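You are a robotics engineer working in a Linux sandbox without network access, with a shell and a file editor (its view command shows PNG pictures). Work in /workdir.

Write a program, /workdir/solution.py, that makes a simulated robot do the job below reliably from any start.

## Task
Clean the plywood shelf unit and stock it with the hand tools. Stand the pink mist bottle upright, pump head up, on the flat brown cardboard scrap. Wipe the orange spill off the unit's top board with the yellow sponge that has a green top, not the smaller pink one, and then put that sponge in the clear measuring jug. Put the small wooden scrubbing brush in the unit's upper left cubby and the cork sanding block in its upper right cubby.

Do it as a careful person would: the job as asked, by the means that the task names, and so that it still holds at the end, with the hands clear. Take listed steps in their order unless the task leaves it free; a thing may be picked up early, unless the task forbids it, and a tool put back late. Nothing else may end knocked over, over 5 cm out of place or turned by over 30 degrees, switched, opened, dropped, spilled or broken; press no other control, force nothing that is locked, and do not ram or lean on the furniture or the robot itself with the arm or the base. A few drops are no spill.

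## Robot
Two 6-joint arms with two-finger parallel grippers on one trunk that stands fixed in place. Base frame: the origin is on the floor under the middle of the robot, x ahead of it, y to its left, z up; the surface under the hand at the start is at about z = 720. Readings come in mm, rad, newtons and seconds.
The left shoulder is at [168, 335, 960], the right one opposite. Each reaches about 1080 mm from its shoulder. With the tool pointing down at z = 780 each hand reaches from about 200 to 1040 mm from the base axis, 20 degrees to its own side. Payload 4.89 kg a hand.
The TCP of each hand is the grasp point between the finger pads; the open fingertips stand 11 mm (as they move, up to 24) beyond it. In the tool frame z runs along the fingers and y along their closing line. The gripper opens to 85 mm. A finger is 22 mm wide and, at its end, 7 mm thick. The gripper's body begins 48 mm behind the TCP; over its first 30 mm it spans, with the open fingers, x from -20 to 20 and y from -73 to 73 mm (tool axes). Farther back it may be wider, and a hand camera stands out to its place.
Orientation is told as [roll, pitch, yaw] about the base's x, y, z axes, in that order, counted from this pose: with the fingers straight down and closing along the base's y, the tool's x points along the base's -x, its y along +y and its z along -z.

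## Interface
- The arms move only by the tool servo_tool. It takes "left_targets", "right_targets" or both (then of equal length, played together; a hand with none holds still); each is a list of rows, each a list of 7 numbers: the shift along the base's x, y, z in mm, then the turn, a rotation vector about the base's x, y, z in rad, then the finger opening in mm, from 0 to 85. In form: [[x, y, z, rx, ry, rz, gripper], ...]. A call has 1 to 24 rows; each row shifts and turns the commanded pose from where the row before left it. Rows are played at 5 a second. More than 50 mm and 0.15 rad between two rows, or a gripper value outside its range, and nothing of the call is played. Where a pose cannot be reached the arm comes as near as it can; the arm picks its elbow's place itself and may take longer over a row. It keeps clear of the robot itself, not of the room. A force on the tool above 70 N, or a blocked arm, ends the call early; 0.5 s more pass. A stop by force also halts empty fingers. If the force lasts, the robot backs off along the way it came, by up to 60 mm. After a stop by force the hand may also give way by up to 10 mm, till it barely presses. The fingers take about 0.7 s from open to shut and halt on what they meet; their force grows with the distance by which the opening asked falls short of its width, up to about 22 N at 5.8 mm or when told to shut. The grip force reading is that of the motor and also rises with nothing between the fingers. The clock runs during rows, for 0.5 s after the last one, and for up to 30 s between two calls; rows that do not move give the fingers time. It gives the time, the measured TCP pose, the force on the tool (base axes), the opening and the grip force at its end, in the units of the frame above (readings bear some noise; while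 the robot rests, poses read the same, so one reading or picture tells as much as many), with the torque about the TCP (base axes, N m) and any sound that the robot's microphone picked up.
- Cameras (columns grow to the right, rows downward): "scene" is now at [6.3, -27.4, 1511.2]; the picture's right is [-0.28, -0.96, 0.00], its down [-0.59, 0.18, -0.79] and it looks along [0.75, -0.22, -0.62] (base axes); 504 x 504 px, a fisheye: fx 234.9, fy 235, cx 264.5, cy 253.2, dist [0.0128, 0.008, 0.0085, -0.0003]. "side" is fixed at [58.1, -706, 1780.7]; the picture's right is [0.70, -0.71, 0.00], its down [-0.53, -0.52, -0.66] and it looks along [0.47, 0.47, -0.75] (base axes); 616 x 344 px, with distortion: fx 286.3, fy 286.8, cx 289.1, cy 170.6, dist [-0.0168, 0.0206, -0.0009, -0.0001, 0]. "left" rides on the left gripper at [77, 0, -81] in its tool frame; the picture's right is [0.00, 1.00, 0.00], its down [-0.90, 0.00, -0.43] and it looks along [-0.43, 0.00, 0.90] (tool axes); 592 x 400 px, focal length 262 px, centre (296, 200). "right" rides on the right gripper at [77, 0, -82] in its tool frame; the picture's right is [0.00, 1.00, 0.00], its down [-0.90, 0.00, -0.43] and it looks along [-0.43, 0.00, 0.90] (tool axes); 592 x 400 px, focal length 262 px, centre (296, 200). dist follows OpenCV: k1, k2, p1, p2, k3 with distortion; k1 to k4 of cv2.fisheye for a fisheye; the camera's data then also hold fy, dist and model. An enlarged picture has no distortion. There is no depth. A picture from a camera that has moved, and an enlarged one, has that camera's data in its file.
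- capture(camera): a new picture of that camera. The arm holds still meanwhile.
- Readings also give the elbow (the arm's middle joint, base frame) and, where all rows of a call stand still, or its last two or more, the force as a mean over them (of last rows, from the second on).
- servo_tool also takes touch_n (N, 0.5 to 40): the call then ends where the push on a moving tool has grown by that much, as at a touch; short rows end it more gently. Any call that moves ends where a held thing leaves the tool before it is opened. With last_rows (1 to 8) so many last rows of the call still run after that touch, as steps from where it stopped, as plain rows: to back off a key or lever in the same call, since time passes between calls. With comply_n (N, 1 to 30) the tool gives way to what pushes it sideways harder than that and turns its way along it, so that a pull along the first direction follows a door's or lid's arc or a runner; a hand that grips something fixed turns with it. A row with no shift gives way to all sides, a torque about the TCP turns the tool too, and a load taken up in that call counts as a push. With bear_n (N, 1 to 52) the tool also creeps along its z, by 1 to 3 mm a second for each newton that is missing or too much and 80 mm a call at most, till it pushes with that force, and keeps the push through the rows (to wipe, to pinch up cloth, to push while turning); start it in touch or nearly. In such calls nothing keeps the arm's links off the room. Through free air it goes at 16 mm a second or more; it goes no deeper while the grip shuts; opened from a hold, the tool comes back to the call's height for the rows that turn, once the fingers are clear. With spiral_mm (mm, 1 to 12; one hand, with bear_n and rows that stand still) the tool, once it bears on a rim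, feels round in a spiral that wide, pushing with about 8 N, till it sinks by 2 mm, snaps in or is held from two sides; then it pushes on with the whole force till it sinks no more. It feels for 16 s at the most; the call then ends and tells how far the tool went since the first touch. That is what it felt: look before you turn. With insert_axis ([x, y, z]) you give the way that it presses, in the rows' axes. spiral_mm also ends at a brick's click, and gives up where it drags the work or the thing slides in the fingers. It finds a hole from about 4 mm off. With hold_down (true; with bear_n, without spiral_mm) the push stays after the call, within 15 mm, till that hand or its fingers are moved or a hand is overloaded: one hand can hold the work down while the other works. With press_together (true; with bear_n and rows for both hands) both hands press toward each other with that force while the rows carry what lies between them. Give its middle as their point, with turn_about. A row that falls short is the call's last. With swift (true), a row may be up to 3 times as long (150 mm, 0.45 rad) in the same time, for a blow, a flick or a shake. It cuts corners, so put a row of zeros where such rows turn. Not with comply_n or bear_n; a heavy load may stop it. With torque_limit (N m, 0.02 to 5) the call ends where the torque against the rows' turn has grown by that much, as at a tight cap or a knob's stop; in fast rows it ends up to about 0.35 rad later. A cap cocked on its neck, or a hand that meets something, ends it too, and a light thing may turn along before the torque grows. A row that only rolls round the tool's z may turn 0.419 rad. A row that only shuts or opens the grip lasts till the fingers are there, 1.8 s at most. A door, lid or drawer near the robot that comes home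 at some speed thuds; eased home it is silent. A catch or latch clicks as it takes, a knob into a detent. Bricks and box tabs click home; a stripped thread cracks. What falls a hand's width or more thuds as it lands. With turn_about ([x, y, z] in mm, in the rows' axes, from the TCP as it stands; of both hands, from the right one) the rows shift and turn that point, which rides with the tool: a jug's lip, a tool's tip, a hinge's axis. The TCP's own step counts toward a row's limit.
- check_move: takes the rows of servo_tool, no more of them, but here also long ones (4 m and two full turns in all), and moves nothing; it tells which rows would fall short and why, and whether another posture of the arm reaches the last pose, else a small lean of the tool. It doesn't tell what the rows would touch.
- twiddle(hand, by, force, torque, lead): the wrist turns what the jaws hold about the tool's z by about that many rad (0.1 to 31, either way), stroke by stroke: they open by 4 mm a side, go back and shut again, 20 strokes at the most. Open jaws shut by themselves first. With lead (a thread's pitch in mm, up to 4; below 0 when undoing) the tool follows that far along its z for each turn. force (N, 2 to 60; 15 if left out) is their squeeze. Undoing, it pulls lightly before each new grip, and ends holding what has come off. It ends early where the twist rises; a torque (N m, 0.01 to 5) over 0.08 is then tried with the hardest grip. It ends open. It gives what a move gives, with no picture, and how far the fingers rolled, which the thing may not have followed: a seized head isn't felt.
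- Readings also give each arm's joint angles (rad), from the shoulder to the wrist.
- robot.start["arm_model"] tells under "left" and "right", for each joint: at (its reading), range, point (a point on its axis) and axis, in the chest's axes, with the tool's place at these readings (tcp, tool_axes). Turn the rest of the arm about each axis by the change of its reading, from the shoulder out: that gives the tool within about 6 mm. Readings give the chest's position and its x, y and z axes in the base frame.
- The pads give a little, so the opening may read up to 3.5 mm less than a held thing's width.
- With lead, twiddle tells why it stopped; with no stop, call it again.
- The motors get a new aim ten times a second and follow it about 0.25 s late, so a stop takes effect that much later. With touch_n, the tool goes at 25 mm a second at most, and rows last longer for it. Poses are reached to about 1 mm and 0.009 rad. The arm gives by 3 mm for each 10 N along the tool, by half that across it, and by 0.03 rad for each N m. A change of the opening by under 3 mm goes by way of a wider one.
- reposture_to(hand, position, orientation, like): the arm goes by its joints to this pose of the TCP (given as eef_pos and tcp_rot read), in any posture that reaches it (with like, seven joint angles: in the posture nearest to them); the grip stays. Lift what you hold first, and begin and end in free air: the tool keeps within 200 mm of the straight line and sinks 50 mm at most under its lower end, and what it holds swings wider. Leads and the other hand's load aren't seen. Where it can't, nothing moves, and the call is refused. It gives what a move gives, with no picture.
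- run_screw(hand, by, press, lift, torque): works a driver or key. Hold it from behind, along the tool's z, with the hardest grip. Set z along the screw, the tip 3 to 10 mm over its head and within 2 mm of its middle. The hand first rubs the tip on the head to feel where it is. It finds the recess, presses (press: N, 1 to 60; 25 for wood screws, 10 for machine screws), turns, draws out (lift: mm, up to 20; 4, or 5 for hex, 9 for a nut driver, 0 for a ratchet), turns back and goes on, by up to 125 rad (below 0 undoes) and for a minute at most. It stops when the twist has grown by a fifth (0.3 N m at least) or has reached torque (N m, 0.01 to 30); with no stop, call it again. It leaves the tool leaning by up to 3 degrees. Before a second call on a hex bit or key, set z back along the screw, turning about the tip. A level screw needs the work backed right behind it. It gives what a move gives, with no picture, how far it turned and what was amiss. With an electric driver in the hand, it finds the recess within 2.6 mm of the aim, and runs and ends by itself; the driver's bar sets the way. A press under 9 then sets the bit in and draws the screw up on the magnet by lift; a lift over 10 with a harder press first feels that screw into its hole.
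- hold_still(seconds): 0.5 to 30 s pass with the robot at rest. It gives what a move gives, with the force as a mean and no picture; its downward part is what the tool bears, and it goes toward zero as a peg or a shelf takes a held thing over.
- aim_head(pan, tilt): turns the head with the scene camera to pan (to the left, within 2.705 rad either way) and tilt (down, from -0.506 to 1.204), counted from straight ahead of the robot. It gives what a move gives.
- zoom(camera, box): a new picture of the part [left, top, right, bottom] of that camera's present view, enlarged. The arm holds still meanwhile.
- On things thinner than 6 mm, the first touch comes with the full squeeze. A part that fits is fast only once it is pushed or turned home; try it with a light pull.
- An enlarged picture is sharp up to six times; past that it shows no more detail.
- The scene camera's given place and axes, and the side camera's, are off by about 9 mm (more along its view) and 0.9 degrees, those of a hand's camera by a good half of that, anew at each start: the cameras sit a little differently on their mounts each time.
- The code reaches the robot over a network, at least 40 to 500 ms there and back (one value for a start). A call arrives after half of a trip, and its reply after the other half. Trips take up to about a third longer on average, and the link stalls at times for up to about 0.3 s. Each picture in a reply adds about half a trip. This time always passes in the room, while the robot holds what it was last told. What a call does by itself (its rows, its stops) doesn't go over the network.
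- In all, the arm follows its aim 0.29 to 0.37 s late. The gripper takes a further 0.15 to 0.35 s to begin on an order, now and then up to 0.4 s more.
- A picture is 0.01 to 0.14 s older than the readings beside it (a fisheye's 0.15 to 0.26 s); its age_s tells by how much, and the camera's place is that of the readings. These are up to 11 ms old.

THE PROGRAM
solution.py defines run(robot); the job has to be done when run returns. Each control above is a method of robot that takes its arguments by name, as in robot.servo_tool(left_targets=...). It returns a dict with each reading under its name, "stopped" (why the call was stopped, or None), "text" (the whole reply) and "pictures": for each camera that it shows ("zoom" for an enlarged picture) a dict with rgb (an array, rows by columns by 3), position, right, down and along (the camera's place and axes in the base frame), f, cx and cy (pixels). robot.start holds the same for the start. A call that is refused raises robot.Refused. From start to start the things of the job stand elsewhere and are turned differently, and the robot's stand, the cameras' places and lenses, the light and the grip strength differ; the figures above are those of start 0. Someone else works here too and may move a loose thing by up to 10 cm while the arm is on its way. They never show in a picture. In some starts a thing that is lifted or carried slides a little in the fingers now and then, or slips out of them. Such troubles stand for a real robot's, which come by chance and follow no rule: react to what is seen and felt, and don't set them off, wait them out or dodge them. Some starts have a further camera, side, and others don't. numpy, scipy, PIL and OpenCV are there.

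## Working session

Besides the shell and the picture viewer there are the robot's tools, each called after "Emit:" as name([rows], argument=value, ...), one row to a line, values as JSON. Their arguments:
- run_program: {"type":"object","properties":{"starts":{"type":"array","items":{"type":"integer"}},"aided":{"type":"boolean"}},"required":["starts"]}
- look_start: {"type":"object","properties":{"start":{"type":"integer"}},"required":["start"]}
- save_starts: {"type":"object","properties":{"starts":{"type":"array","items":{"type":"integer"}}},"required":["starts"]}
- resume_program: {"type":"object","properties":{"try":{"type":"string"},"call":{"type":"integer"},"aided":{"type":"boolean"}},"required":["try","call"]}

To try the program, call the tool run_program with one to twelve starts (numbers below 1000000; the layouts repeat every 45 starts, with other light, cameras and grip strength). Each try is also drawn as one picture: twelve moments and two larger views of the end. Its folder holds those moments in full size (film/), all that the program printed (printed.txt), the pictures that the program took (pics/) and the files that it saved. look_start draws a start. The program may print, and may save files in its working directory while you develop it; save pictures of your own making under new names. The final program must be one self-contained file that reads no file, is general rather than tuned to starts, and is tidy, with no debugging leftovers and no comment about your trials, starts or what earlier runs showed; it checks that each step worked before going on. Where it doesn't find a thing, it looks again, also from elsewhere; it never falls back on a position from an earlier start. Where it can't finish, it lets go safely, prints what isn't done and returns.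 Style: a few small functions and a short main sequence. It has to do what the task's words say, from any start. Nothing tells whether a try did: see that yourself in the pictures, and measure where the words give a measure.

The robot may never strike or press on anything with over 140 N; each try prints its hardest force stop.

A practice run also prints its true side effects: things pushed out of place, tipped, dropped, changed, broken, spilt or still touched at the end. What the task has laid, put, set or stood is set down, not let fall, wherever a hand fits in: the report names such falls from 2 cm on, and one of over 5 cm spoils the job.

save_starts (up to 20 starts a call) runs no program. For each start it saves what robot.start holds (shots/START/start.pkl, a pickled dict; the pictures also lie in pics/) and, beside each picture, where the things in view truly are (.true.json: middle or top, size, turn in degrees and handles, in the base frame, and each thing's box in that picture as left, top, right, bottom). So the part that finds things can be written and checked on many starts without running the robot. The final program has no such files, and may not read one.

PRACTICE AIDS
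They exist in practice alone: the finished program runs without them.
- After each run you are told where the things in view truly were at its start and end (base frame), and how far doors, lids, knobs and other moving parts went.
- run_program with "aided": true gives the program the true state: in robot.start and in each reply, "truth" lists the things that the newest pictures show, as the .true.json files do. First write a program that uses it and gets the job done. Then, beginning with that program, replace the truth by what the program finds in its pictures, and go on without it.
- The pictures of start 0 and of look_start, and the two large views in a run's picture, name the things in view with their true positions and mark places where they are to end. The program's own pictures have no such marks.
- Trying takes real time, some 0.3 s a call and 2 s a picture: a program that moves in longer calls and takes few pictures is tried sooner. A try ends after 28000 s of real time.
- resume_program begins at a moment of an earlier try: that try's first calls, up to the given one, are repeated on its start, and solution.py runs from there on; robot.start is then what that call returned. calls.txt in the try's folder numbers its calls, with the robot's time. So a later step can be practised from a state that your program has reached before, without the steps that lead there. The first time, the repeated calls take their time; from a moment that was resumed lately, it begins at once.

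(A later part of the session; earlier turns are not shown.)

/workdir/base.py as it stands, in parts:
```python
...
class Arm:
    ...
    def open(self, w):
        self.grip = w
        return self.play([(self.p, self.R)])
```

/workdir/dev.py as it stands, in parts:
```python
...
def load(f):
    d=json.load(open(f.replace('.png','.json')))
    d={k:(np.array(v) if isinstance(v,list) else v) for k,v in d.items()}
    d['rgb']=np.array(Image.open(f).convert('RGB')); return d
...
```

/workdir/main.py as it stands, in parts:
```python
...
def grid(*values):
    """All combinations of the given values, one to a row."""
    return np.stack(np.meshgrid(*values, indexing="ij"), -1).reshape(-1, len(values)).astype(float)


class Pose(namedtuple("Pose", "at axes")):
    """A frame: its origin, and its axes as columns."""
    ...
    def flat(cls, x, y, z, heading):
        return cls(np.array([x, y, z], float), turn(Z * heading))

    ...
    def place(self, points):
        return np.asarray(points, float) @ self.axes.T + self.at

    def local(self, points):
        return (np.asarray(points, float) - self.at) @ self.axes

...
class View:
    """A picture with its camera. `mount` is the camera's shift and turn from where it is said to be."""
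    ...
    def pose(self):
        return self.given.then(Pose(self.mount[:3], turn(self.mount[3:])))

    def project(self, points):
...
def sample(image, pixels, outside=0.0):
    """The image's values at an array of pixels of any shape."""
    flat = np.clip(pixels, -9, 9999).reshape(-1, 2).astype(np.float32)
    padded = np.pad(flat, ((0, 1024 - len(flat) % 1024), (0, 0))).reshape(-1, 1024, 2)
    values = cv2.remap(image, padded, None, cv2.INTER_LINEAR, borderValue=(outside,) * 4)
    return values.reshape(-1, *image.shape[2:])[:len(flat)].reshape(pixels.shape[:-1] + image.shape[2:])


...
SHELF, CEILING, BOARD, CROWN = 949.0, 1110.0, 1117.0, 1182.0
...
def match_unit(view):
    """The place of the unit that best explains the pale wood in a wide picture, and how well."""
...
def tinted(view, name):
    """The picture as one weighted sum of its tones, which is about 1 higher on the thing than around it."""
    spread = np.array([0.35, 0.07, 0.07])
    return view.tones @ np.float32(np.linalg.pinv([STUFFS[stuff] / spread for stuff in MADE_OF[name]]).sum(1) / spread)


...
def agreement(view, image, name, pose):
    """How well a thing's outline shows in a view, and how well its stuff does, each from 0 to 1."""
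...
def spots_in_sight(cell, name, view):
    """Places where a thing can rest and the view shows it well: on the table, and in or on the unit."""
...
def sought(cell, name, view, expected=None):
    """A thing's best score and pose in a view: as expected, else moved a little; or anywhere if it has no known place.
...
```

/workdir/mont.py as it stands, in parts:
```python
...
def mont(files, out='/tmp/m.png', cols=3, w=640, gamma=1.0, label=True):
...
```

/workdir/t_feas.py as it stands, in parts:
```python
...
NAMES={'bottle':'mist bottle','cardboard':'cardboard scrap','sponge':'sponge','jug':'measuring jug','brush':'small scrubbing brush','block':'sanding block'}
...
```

```bash
cd /workdir; cmp main.py solution.py && echo same; cp solution.py /workdir/good_036.py; ls runs/036_start111 runs/036_start111/film; ls runs/036_start111/pics | head -50 | tr '\n' ' '; echo; grep -E "grasp |INHAND brush|INHAND block|PRINT|TRUTH brush|locate.*(brush|block) (new|shift[0-9][0-9])" runs/029_start68/log.txt | cut -c1-95 | sed -n 5,60p
```

```text
same
runs/036_start111:
calls.txt
film
film.png
pics
printed.txt
solution.py

runs/036_start111/film:
00_0s.png
01_17s.png
02_48s.png
03_68s.png
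04_98s.png
05_127s.png
06_165s.png
07_205s.png
08_262s.png
09_309s.png
10_386s.png
11_482s.png
000_left.json 000_left.png 000_right.json 000_right.png 000_scene.json 000_scene.png 000_side.json 000_side.png 004_scene.json 004_scene.png 007_scene.json 007_scene.png 008_zoom.json 008_zoom.png 013_left.json 013_left.png 018_left.json 018_left.png 026_right.json 026_right.png 031_right.json 031_right.png 037_left.json 037_left.png 044_right.json 044_right.png 052_left.json 052_left.png 058_left.json 058_left.png 061_left.json 061_left.png 073_left.json 073_left.png 079_left.json 079_left.png 082_left.json 082_left.png 091_left.json 091_left.png 101_left.json 101_left.png 106_left.json 106_left.png 113_left.json 113_left.png 115_left.json 115_left.png 124_left.json 124_left.png 
 90 188s grasp sponge left lean0 -> True 29mm 16N
108 235s grasp sponge left lean49o -> True 29mm 14N
149 345s    TRUTH brush [500.0, 211.0, 737.0] -> [529.0, 163.0, 737.0] 0
151 347s    TRUTH brush [529.0, 163.0, 737.0] -> [538.0, 165.0, 737.0] 0
152 350s PRINT Trouble: the fingers didn't close on the brush as planned
158 364s locate #32 brush new s1.00,1.0 err[1, 0, 0] 0deg tilt0
167 384s grasp brush left lean50 -> True 36mm 20N
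168 387s    INHAND brush [-21, 5, -103] tilt-0 z737
168 387s PRINT Trouble: withdrawing the hand: stopped in row 11 (left hand): the held thing lef
175 399s locate #36 brush new s0.98,1.0 err[-1, 2, 0] 0deg tilt0
190 438s locate #38 brush new s1.00,1.0 err[0, 1, 0] 0deg tilt0
199 457s grasp brush left lean50 -> True 36mm 20N
200 461s    INHAND brush [1, -1, 1] tilt-0 z907
202 467s    INHAND brush [20, -78, -262] tilt+174 z737
202 467s PRINT Trouble: the left arm didn't arrive (stopped in row 23 (left hand): the held thi
208 474s locate #42 brush new s0.97,1.0 err[-1, 0, 0] 1deg tilt180
212 489s locate #43 brush shift143 s0.92,1.0 err[-2, -2, 0] 0deg tilt180
212 489s grasp brush left lean180 -> False 55mm 0N
221 505s grasp brush left lean0 -> True 36mm 19N
222 508s    INHAND brush [3, 0, -3] tilt+180 z923
224 513s    INHAND brush [7, 54, -177] tilt+180 z737
224 513s PRINT Trouble: the left arm didn't arrive (stopped in row 18 (left hand): the held thi
230 522s locate #47 brush new s1.00,1.0 err[0, 0, 0] 0deg tilt180
234 536s locate #48 brush shift143 s0.91,1.0 err[-2, 0, 0] 0deg tilt180
234 536s grasp brush left lean180 -> False 54mm 0N
243 553s grasp brush left lean0 -> True 36mm 20N
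244 556s    INHAND brush [2, 0, 1] tilt+180 z927
256 584s locate #53 brush shift142 s0.96,0.9 err[-1, 1, 0] 0deg tilt180
256 584s grasp brush left lean50 -> False 54mm 0N
265 601s grasp brush left lean130o -> True 36mm 20N
266 605s    INHAND brush [1, 0, -2] tilt+0 z910
277 638s locate #58 brush new s1.00,1.0 err[0, 0, 0] 0deg tilt0
281 645s grasp brush left lean50 -> False 54mm 0N
291 667s grasp brush left lean0 -> True 36mm 20N
292 671s    INHAND brush [31, -1, -193] tilt-0 z737
292 671s PRINT Trouble: the brush has left the fingers
298 678s locate #63 brush new s1.00,1.0 err[0, 0, 0] 0deg tilt0
302 686s grasp brush left lean50 -> False 55mm 0N
312 708s grasp brush left lean0 -> True 36mm 19N
313 712s    INHAND brush [0, 0, -176] tilt-0 z751
313 712s PRINT Trouble: the brush has left the fingers
314 713s    INHAND brush [0, 0, -190] tilt-0 z737
319 720s locate #68 brush new s1.00,1.0 err[0, 0, 0] 0deg tilt0
328 738s grasp brush left lean0 -> True 36mm 20N
329 742s    INHAND brush [0, 0, 0] tilt+1 z928
346 783s grasp brush left lean50 -> True 36mm 20N
347 786s    INHAND brush [1, 0, 0] tilt-1 z907
367 836s grasp block left lean0 -> True 62mm 20N
368 839s    INHAND block [2, 0, -5] tilt+1 z921
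385 881s grasp block left lean49 -> True 62mm 19N
386 883s    INHAND block [29, -1, -82] tilt-1 z735
386 883s PRINT Trouble: withdrawing the hand: stopped in row 9 (left hand): the held thing left
393 897s locate #85 block new s1.00,1.0 err[-1, 0, 0] 0deg tilt0
402 918s grasp block left lean49 -> True 62mm 20N
403 922s    INHAND block [-2, 0, 2] tilt-0 z909
436 989s PRINT The job is done.
```

```bash
cd /workdir && cat dev.py | head -30; cat mont.py | head -30; cat > t_spill.py <<'EOF'
"""t_spill.py PATTERN: top board before and after the wiping, straightened, from the program's own pictures"""
import sys, glob, json, mont
from PIL import Image
from main import *
def pic(f):
    d=json.load(open(f[:-3]+'json')); d['rgb']=np.array(Image.open(f).convert('RGB')); return View(d,np.zeros(6))
ims=[]
for d in sorted(glob.glob('runs/'+sys.argv[1])):
    p=match_unit(pic(sorted(glob.glob(d+'/pics/*_scene.png'))[-1]))[0]; unit=Pose.flat(p[0],p[1],0,p[2]); vs=[]
    for f in sorted(glob.glob(d+'/pics/*_left.png')+glob.glob(d+'/pics/*_right.png'))[2:]:
        v=pic(f); q=v.pose.local(unit.place([70,0,BOARD]))
        if v.pose.at[2]>BOARD+100 and 200<q[2]<380 and np.hypot(q[0],q[1]+0.18*q[2])<55: vs.append((f,v))
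    pts=grid(np.arange(290,-10,-1.6),np.arange(220,-220,-1.6),[BOARD]).reshape(188,-1,3)
    for f,v in (vs[0],vs[-1]):
        a=sample(v.rgb,v.project(unit.place(pts))).astype(np.uint8).copy()
        cv2.putText(a,d.split('start')[1]+' #'+f.split('/')[-1][:3],(3,16),0,0.55,(0,0,255),2); ims.append(a)
mont.mont(ims,cols=6,w=275)
EOF
OMP_NUM_THREADS=1 python -W ignore t_spill.py '036_*'
```

```text
import json, glob, numpy as np, cv2
from PIL import Image
def load(f):
    d=json.load(open(f.replace('.png','.json')))
    d={k:(np.array(v) if isinstance(v,list) else v) for k,v in d.items()}
    d['rgb']=np.array(Image.open(f).convert('RGB')); return d
def proj(p,P):
    d=np.asarray(P,float)-p['position']; x,y,z=d@p['right'],d@p['down'],d@p['along']
    if p.get('model')=='fisheye':
        r=np.hypot(x,y); t=np.arctan2(r,z); k=p['dist']; td=t*(1+k[0]*t**2+k[1]*t**4+k[2]*t**6+k[3]*t**8)
        return np.stack([p['cx']+p['f']*td*x/r,p['cy']+p['fy']*td*y/r],-1)
    return np.stack([p['cx']+p['f']*x/z,p['cy']+p['f']*y/z],-1)
def rect(p,o,u,v,nu,nv):
    P=np.asarray(o,float)+np.arange(nu)[None,:,None]*np.asarray(u,float)+np.arange(nv)[:,None,None]*np.asarray(v,float)
    m=proj(p,P).astype(np.float32)-0.5
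    return cv2.remap(p['rgb'],m[...,0],m[...,1],cv2.INTER_CUBIC)
def save(a,f='/tmp/m.png'): Image.fromarray(np.ascontiguousarray(a)).save(f)
def overlay(view, segs, scale=2, color=(0,255,0), img=None):
    a=cv2.resize(view.picture['rgb'],None,fx=scale,fy=scale,interpolation=cv2.INTER_CUBIC) if img is None else img
    for s in segs:
        s=np.array(s,float)
        P=np.linspace(s[0],s[1],12) if len(s)==2 else s
        px=((view.project(P)+.5)*scale-.5)
        cv2.polylines(a,[np.round(np.clip(px,-5000,5000)*8).astype(np.int32)],False,color,1,cv2.LINE_AA,3)
    return a
import sys, glob
from PIL import Image, ImageDraw
def mont(files, out='/tmp/m.png', cols=3, w=640, gamma=1.0, label=True):
    ims=[Image.open(f).convert('RGB') if isinstance(f,str) else Image.fromarray(f) for f in files]
    ims=[im.resize((w,int(im.height*w/im.width)),Image.LANCZOS) for im in ims]
    if gamma!=1: ims=[im.point(lambda v:255*(v/255)**gamma) for im in ims]
    rows=[ims[i:i+cols] for i in range(0,len(ims),cols)]
    H=sum(max(i.height for i in r) for r in rows)
    W=Image.new('RGB',(w*cols,H)); y=0;k=0
    for r in rows:
        for j,im in enumerate(r):
            W.paste(im,(j*w,y))
            if label: ImageDraw.Draw(W).text((j*w+3,y+3),files[k].split('/')[-1] if isinstance(files[k],str) else str(k),fill=(255,255,0))
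            k+=1
        y+=max(i.height for i in r)
    W.save(out)
if __name__=='__main__':
    import argparse
    a=argparse.ArgumentParser(); a.add_argument('f',nargs='+'); a.add_argument('-c',type=int,default=3); a.add_argument('-w',type=int,default=640); a.add_argument('-g',type=float,default=1.0); a.add_argument('-o',default='/tmp/m.png')
    a=a.parse_args(); mont(a.f,a.o,a.c,a.w,a.g)
```

View /tmp/m.png

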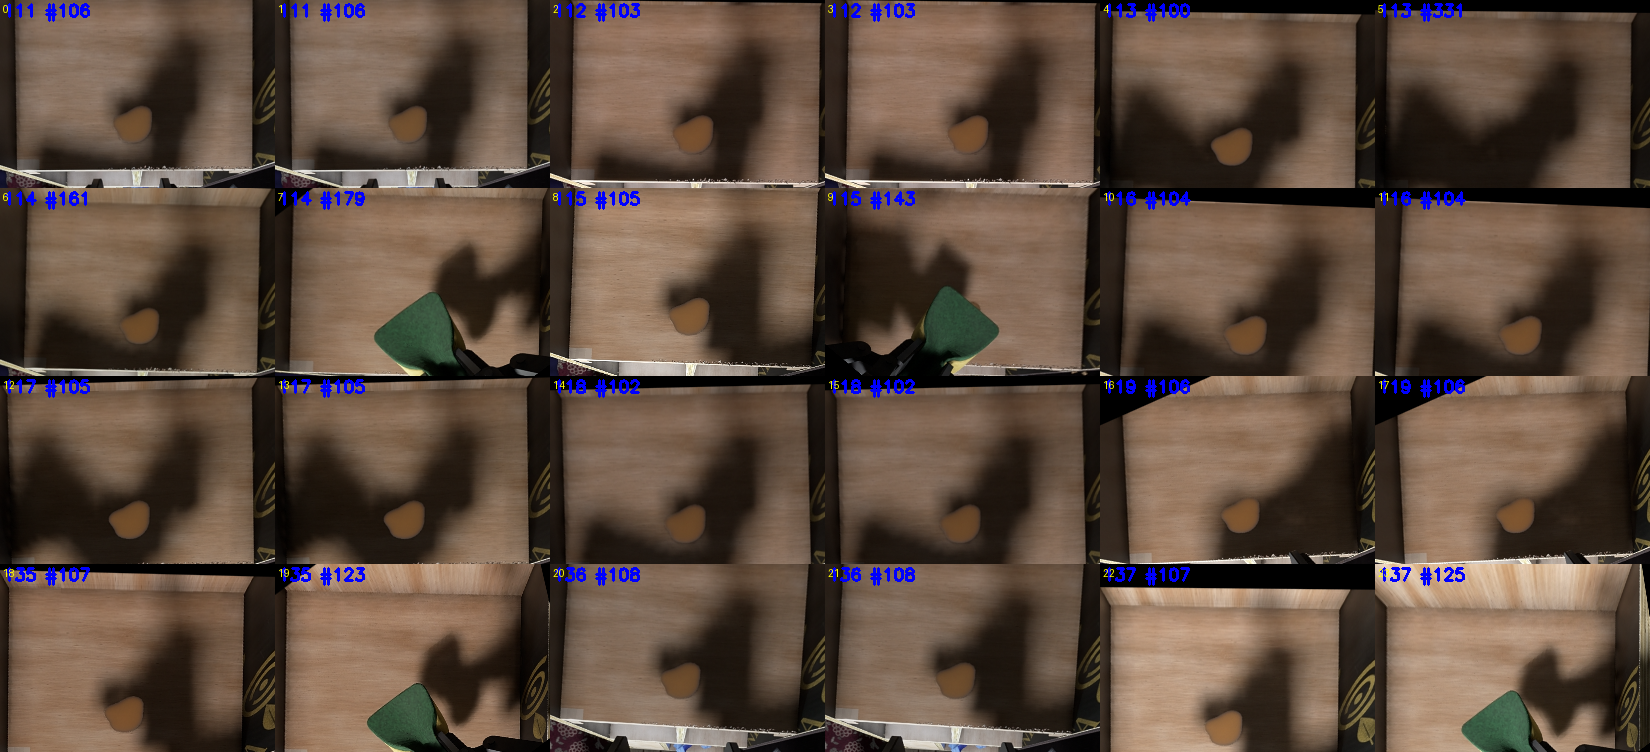

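```bash
cd /workdir && python - <<'EOF'
s=open('t_spill.py').read()
s=s.replace("if v.pose.at[2]>BOARD+100 and 200<q[2]<380 and np.hypot(q[0],q[1]+0.18*q[2])<55: vs.append((f,v))",
"px=v.project(unit.place([70,0,BOARD]))\n        if v.pose.at[2]>BOARD+100 and 200<np.linalg.norm(q)<400 and q[2]>0 and 20<px[0]<572 and 60<px[1]<340: vs.append((f,v))")
open('t_spill.py','w').write(s)
EOF
OMP_NUM_THREADS=1 python -W ignore t_spill.py '036_*'
```

```text
(no output)
```

View /tmp/m.png

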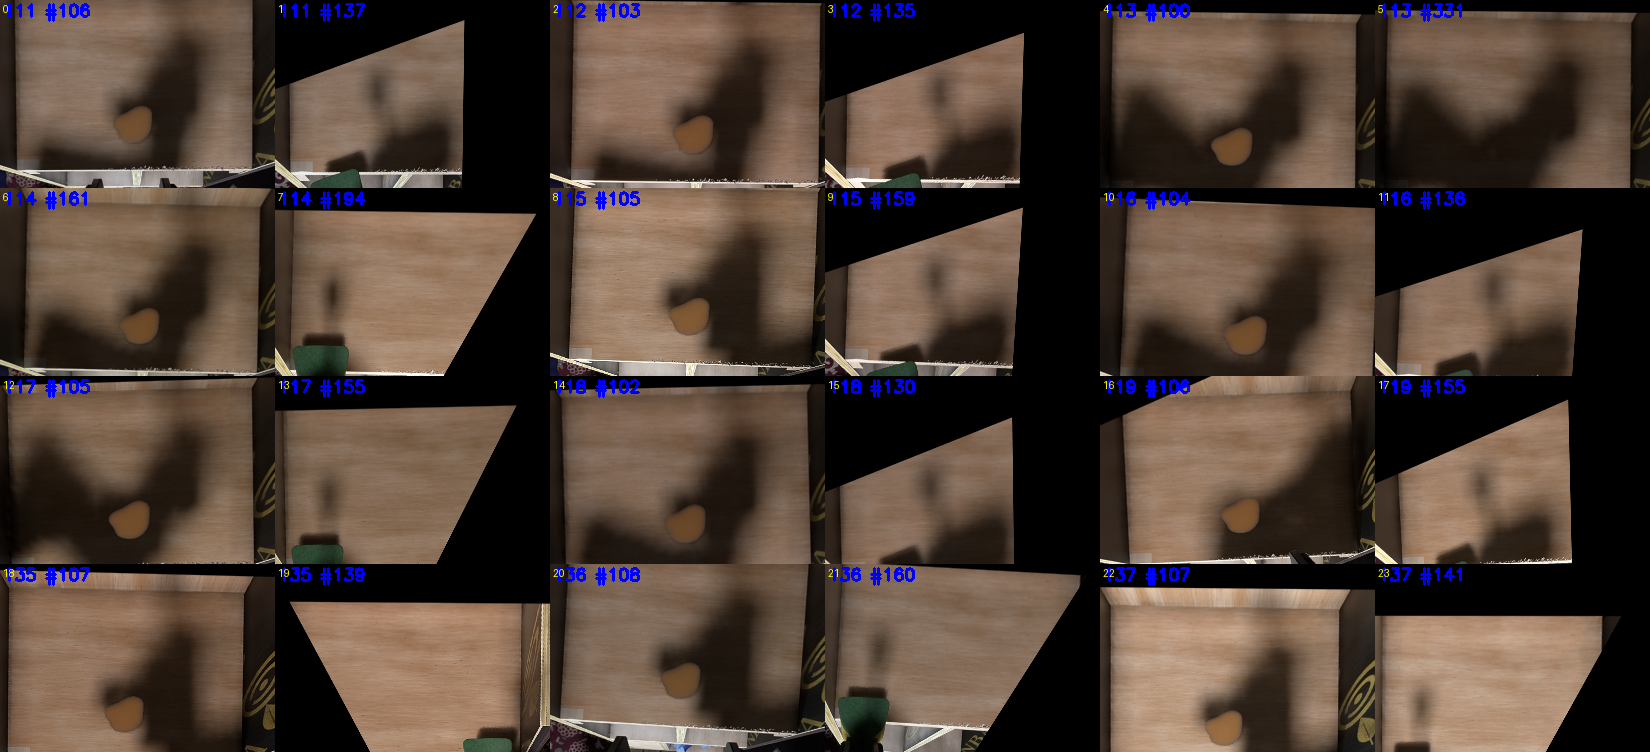

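```bash
cd /workdir && ls runs/036_start113/pics/*.png | sed 's/.*\///; s/.png//' | tr '\n' ' '; echo; python mont.py $(ls runs/036_start113/pics/*.png | awk -F/ '{n=substr($NF,1,3)+0; if (n>=283 && n<=372) print}') -c 5 -w 330 -g 0.7
```

```text
000_left 000_right 000_scene 000_side 004_scene 007_scene 008_zoom 013_left 018_left 026_right 031_right 037_left 041_left 047_left 053_left 056_left 069_left 075_left 078_left 086_left 095_left 100_left 105_left 107_left 115_left 126_left 128_left 138_left 151_left 154_left 166_right 172_left 175_left 184_left 188_left 190_left 197_left 206_left 208_left 219_left 223_left 226_left 232_left 241_left 245_left 247_left 254_left 262_left 267_left 271_left 273_left 279_left 288_left 292_left 294_left 305_left 310_right 316_left 319_left 323_left 327_left 331_left 335_left 339_left 344_right 350_left 353_left 360_left 368_left 372_left 374_left 380_left 389_left 391_left 397_left 406_left 410_left 412_left 423_left 427_left 429_left 440_left 444_left 447_left 457_left 461_left 463_left 470_left 479_left 481_left 493_left 497_left 499_left 505_left 514_left 518_left 523_right 528_left 531_left 
```

View /tmp/m.png

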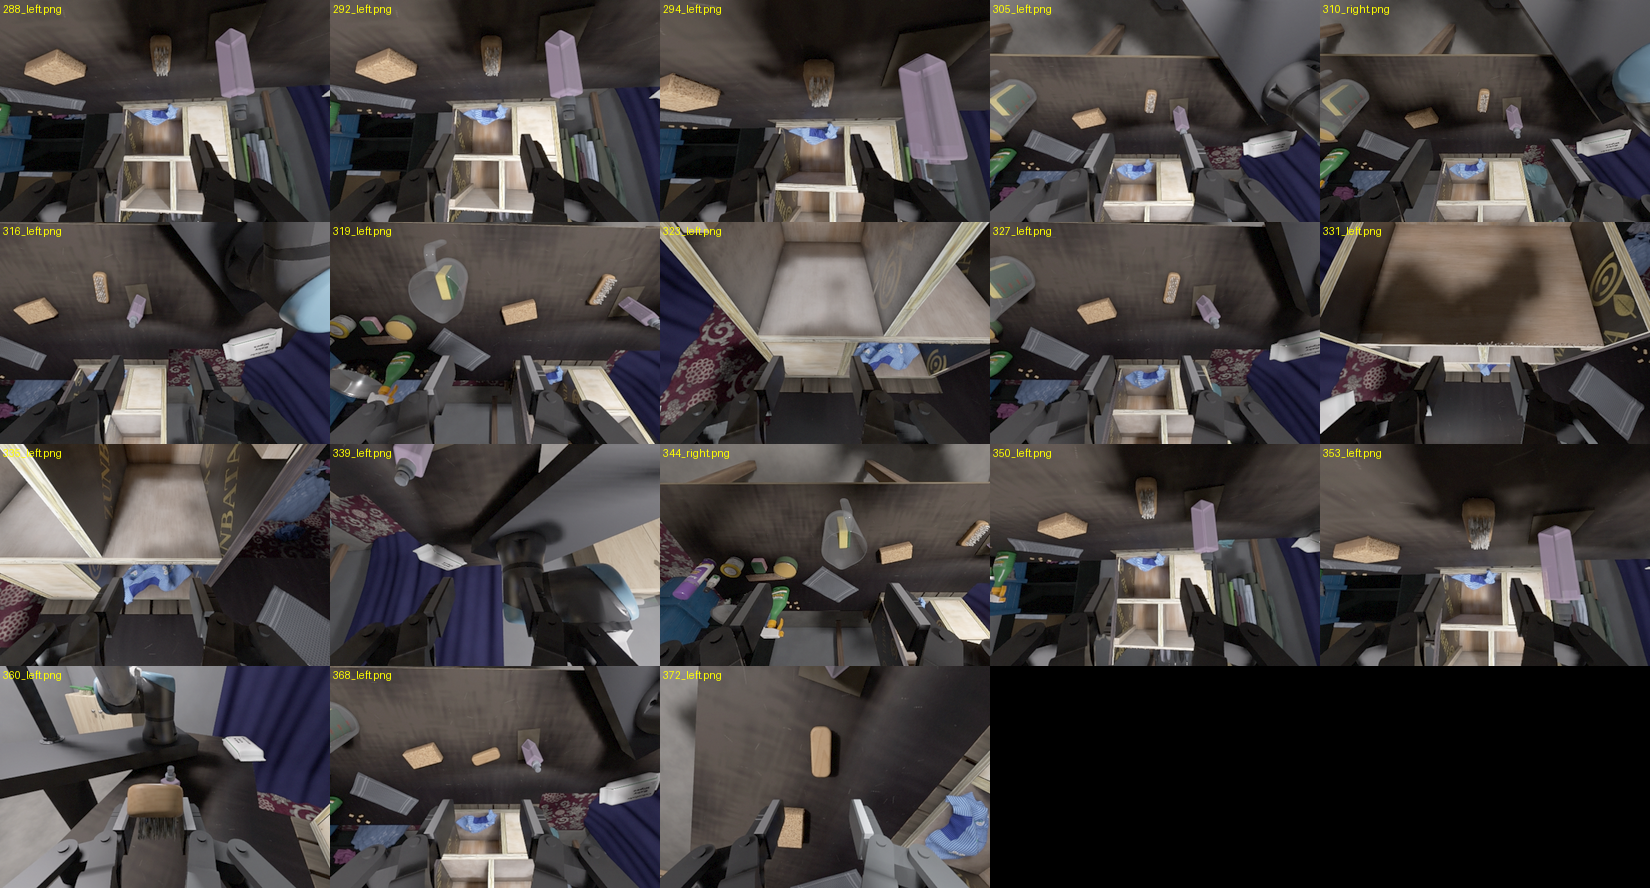

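```bash
cd /workdir && cat data.py | head -40; cat > t_up.py <<'EOF'
"""tipped brushes: how well does a search for a lost brush do?"""
from data import *
import sys, glob, os, main
from dev import load
def cases():
    if os.path.exists('/tmp/up.pkl'): return pickle.load(open('/tmp/up.pkl','rb'))
    out=[]
    for d in sorted(glob.glob('runs/02[2-9]_*')+glob.glob('runs/034_*')):
        try: r=pickle.load(open(d+'/rec.pkl','rb'))
        except FileNotFoundError: continue
        for i,x in enumerate(r['rec']):
            t=x['truth'].get(NAMES['brush'])
            if t and t.get('tilt',0)>45 and not x.get('held') and not x.get('tag') and t['centre'][2]<760:
                out.append((f'{d[5:8]}_{d[14:]}:{i}',x['pic'],r['mounts'][x['cam']],r['unit'],x['things'],np.array(t['centre']),t['tilt']))
    p=match_unit(View(load('runs/036_start113/pics/007_scene.png'),np.zeros(6)))[0]
    for n in ('288_left','292_left','305_left','310_right','316_left','319_left','327_left','344_right'):
        out.append(('113:'+n,load(f'runs/036_start113/pics/{n}.png'),np.zeros(6),tuple(Pose.flat(p[0],p[1],0,p[2])),{'block':tuple(Pose.flat(660,95,735,np.radians(-27)))},None,180))
    pickle.dump(out,open('/tmp/up.pkl','wb')); return out
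class C: pass
def go(verbose=True):
    res=[]
    for key,pic,m,unit,things,at,tilt in cases():
        c=C(); c.unit=Pose(*unit); c.things={k:Pose(*p) for k,p in things.items() if k!='brush'}; c.last_places={'brush':0}
        v=View(pic,m); sp=spots_in_sight(c,'brush',v)
        if at is not None:
            px=v.project(at)
            if not len(sp) or np.linalg.norm(sp-at,axis=1).min()>30 or not(30<px[0]<562 and 30<px[1]<300): continue
        s,p=sought(c,'brush',v)
        err=np.nan if p is None or at is None else np.linalg.norm((p.at-at)[:2])
        ag=agreement(v,tinted(v,'brush'),'brush',p) if p else (0,0)
        res.append((tilt>150,s>=0.76 and not err>25))
        if verbose and (not res[-1][1] or at is None): print(key,tilt,'s%.2f'%s,'e%.2f f%.2f'%ag,'err%.0f'%err,p and p.at.round())
    res=np.array(res); print('upside-down',res[res[:,0],1].sum(),'/',res[:,0].sum(),' side',res[~res[:,0],1].sum(),'/',(~res[:,0]).sum())
if __name__=='__main__': go()
EOF
OMP_NUM_THREADS=1 python -W ignore t_up.py
```

```text
from t_feas import *
def tpose(name,t):
    if name=='bottle' and t['tilt']<45: return Pose(np.array([*t['centre'][:2],t['foot_top_z'][0]+50.5]),turn(Z*np.radians(t['yaw']))@ON_END)
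    p=true_pose(name,t); return p
def records(pattern):
    for d in sorted(glob.glob(f'runs/{pattern}')):
        try: r=pickle.load(open(d+'/rec.pkl','rb'))
        except FileNotFoundError: continue
        for i,x in enumerate(r['rec']):
            if x.get('tag')=='head': continue
            if isinstance(x['truth'],list): x['truth']={t['name']:t for t in x['truth']}; x['asked']=[(k,None) for k in NAMES]
            x['id']='%s:%d'%(d[5:].replace('_start','/'),i); x['view']=View(x['pic'],r['mounts'][x['cam']]); x['unit']=Pose(*r['unit']); x['mounts']=r['mounts']
            yield x
def crop(x,pts,img=None,size=300,pad=14):
    px=x['view'].project(pts); c=(px.min(0)+px.max(0))/2; h=(px.max(0)-px.min(0)).max()/2+pad; k=size/2/h
    M=np.array([[k,0,size/2-k*c[0]],[0,k,size/2-k*c[1]]])
    a=cv2.warpAffine(x['pic']['rgb'] if img is None else img,M,(size,size),flags=cv2.INTER_CUBIC)
    return a,lambda p:p*k+M[:,2]
def poly(a,px,col=(0,255,0),closed=True): cv2.polylines(a,[np.round(np.clip(px,-3000,3000)*8).astype(np.int32)],closed,col,1,cv2.LINE_AA,3)
022_52:38 180 s0.55 e0.69 f0.80 err25 [370. 700. 737.]
022_52:40 180 s0.50 e0.67 f0.75 err25 [370. 701. 737.]
022_52:42 180 s0.46 e0.68 f0.69 err25 [370. 702. 737.]
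022_52:44 180 s0.51 e0.66 f0.77 err24 [371. 701. 737.]
022_52:46 180 s0.51 e0.69 f0.74 err25 [370. 701. 737.]
022_52:48 180 s0.50 e0.65 f0.76 err25 [370. 701. 737.]
022_52:50 180 s0.63 e0.88 f0.71 err17 [378. 699. 737.]
022_52:52 180 s0.52 e0.68 f0.77 err23 [372. 701. 737.]
022_52:54 180 s0.48 e0.68 f0.71 err26 [369. 701. 737.]
022_52:56 180 s0.72 e0.90 f0.81 err16 [379. 699. 737.]
022_52:58 180 s0.50 e0.65 f0.77 err25 [370. 701. 737.]
022_52:60 180 s0.61 e0.86 f0.71 err16 [378. 699. 737.]
022_52:62 180 s0.43 e0.64 f0.67 err25 [370. 701. 737.]
022_52:64 180 s0.44 e0.64 f0.69 err27 [368. 701. 737.]
022_52:66 180 s0.53 e0.67 f0.80 err24 [371. 701. 737.]
022_52:68 180 s0.54 e0.68 f0.79 err23 [372. 701. 737.]
022_52:70 180 s0.51 e0.67 f0.77 err23 [372. 701. 737.]
022_52:72 180 s0.51 e0.65 f0.78 err25 [370. 702. 737.]
022_52:74 180 s0.53 e0.65 f0.81 err24 [371. 701. 737.]
022_52:76 180 s0.50 e0.69 f0.73 err26 [369. 701. 737.]
022_52:78 180 s0.53 e0.69 f0.77 err23 [372. 701. 737.]
022_52:80 180 s0.58 e0.69 f0.83 err24 [371. 701. 737.]
023_52:2 180 s0.75 e0.75 f1.00 err10 [392. 684. 737.]
024_52:2 180 s0.70 e0.77 f0.91 err10 [392. 684. 737.]
024_52:5 180 s0.39 e0.46 f0.83 err43 [353. 707. 737.]
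024_52:6 180 s0.39 e0.54 f0.72 err20 [375. 702. 737.]
025_58:48 77 s0.59 e0.67 f1.00 err2 [667. 448. 738.]
025_58:49 77 s0.64 e0.72 f1.00 err1 [668. 447. 738.]
025_58:53 77 s0.59 e0.59 f1.00 err6 [666. 441. 737.]
025_58:54 77 s0.64 e0.72 f1.00 err13 [667. 434. 738.]
025_58:55 77 s0.61 e0.69 f1.00 err1 [668. 446. 738.]
025_58:56 77 s0.64 e0.72 f1.00 err1 [668. 447. 738.]
025_58:58 77 s0.64 e0.72 f1.00 err1 [668. 447. 738.]
025_58:59 77 s0.63 e0.71 f1.00 err1 [669. 447. 738.]
025_59:55 77 s0.62 e0.70 f1.00 err1 [417. 122. 738.]
025_61:36 90 s0.61 e0.69 f1.00 err3 [394. 464. 738.]
029_68:53 180 s0.64 e0.67 f0.85 err25 [502. 232. 737.]
029_68:54 180 s0.66 e0.67 f0.88 err25 [503. 231. 737.]
029_68:55 180 s0.51 e0.51 f0.83 err17 [495. 237. 737.]
029_91:33 180 s0.32 e0.40 f0.79 err48 [418. 127. 737.]
029_91:34 180 s0.15 e0.22 f0.68 err54 [422. 122. 737.]
113:288_left 180 s0.79 e0.88 f0.90 errnan [478. 240. 737.]
113:292_left 180 s0.90 e0.90 f1.00 errnan [477. 240. 737.]
113:305_left 180 s0.67 e0.96 f0.70 errnan [430. 199. 737.]
113:310_right 180 s0.62 e0.96 f0.64 errnan [420. 206. 737.]
113:316_left 180 s0.50 e0.71 f0.70 errnan [422. 198. 737.]
113:319_left 180 s0.65 e0.86 f0.85 errnan [430. 209. 738.]
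113:327_left 180 s0.66 e1.00 f0.66 errnan [431. 202. 737.]
113:344_right 180 s0.54 e0.54 f1.00 errnan [1018. -134.  737.]
upside-down 40 / 77  side 18 / 28
```

```bash
cd /workdir; ls; wc -l parts/*.py; cmp main.py solution.py && echo same
```

```text
__pycache__
base.py
build.sh
data.py
dbg.py
dev.py
edit.py
exp_card.py
exp_drag.py
exp_full.py
exp_part.py
exp_res.py
exp_run.py
exp_sponge.py
exp_survey.py
exp_tip.py
exp_views.py
exp_wipe.py
fake.py
good_036.py
lg.sh
main.py
mont.py
parts
pics
runs
shots
solution.py
start0
t_att.py
t_board.py
t_brush.py
t_cal.py
t_crop.py
t_data.py
t_drop.py
t_feas.py
t_find.py
t_held.py
t_held2.py
t_loc.py
t_moved.py
t_ortho.py
t_replay.py
t_rest.py
t_self.py
t_show.py
t_spill.py
t_unit.py
t_up.py
tab.py
tab2.py
   78 parts/00_head.py
   68 parts/10_view.py
  111 parts/20_unit.py
   66 parts/30_things.py
  114 parts/35_finding.py
  198 parts/40_arm.py
  189 parts/50_cell.py
  152 parts/60_seeing.py
  143 parts/70_plans.py
  208 parts/80_moves.py
  159 parts/90_job.py
 1486 total
same
```

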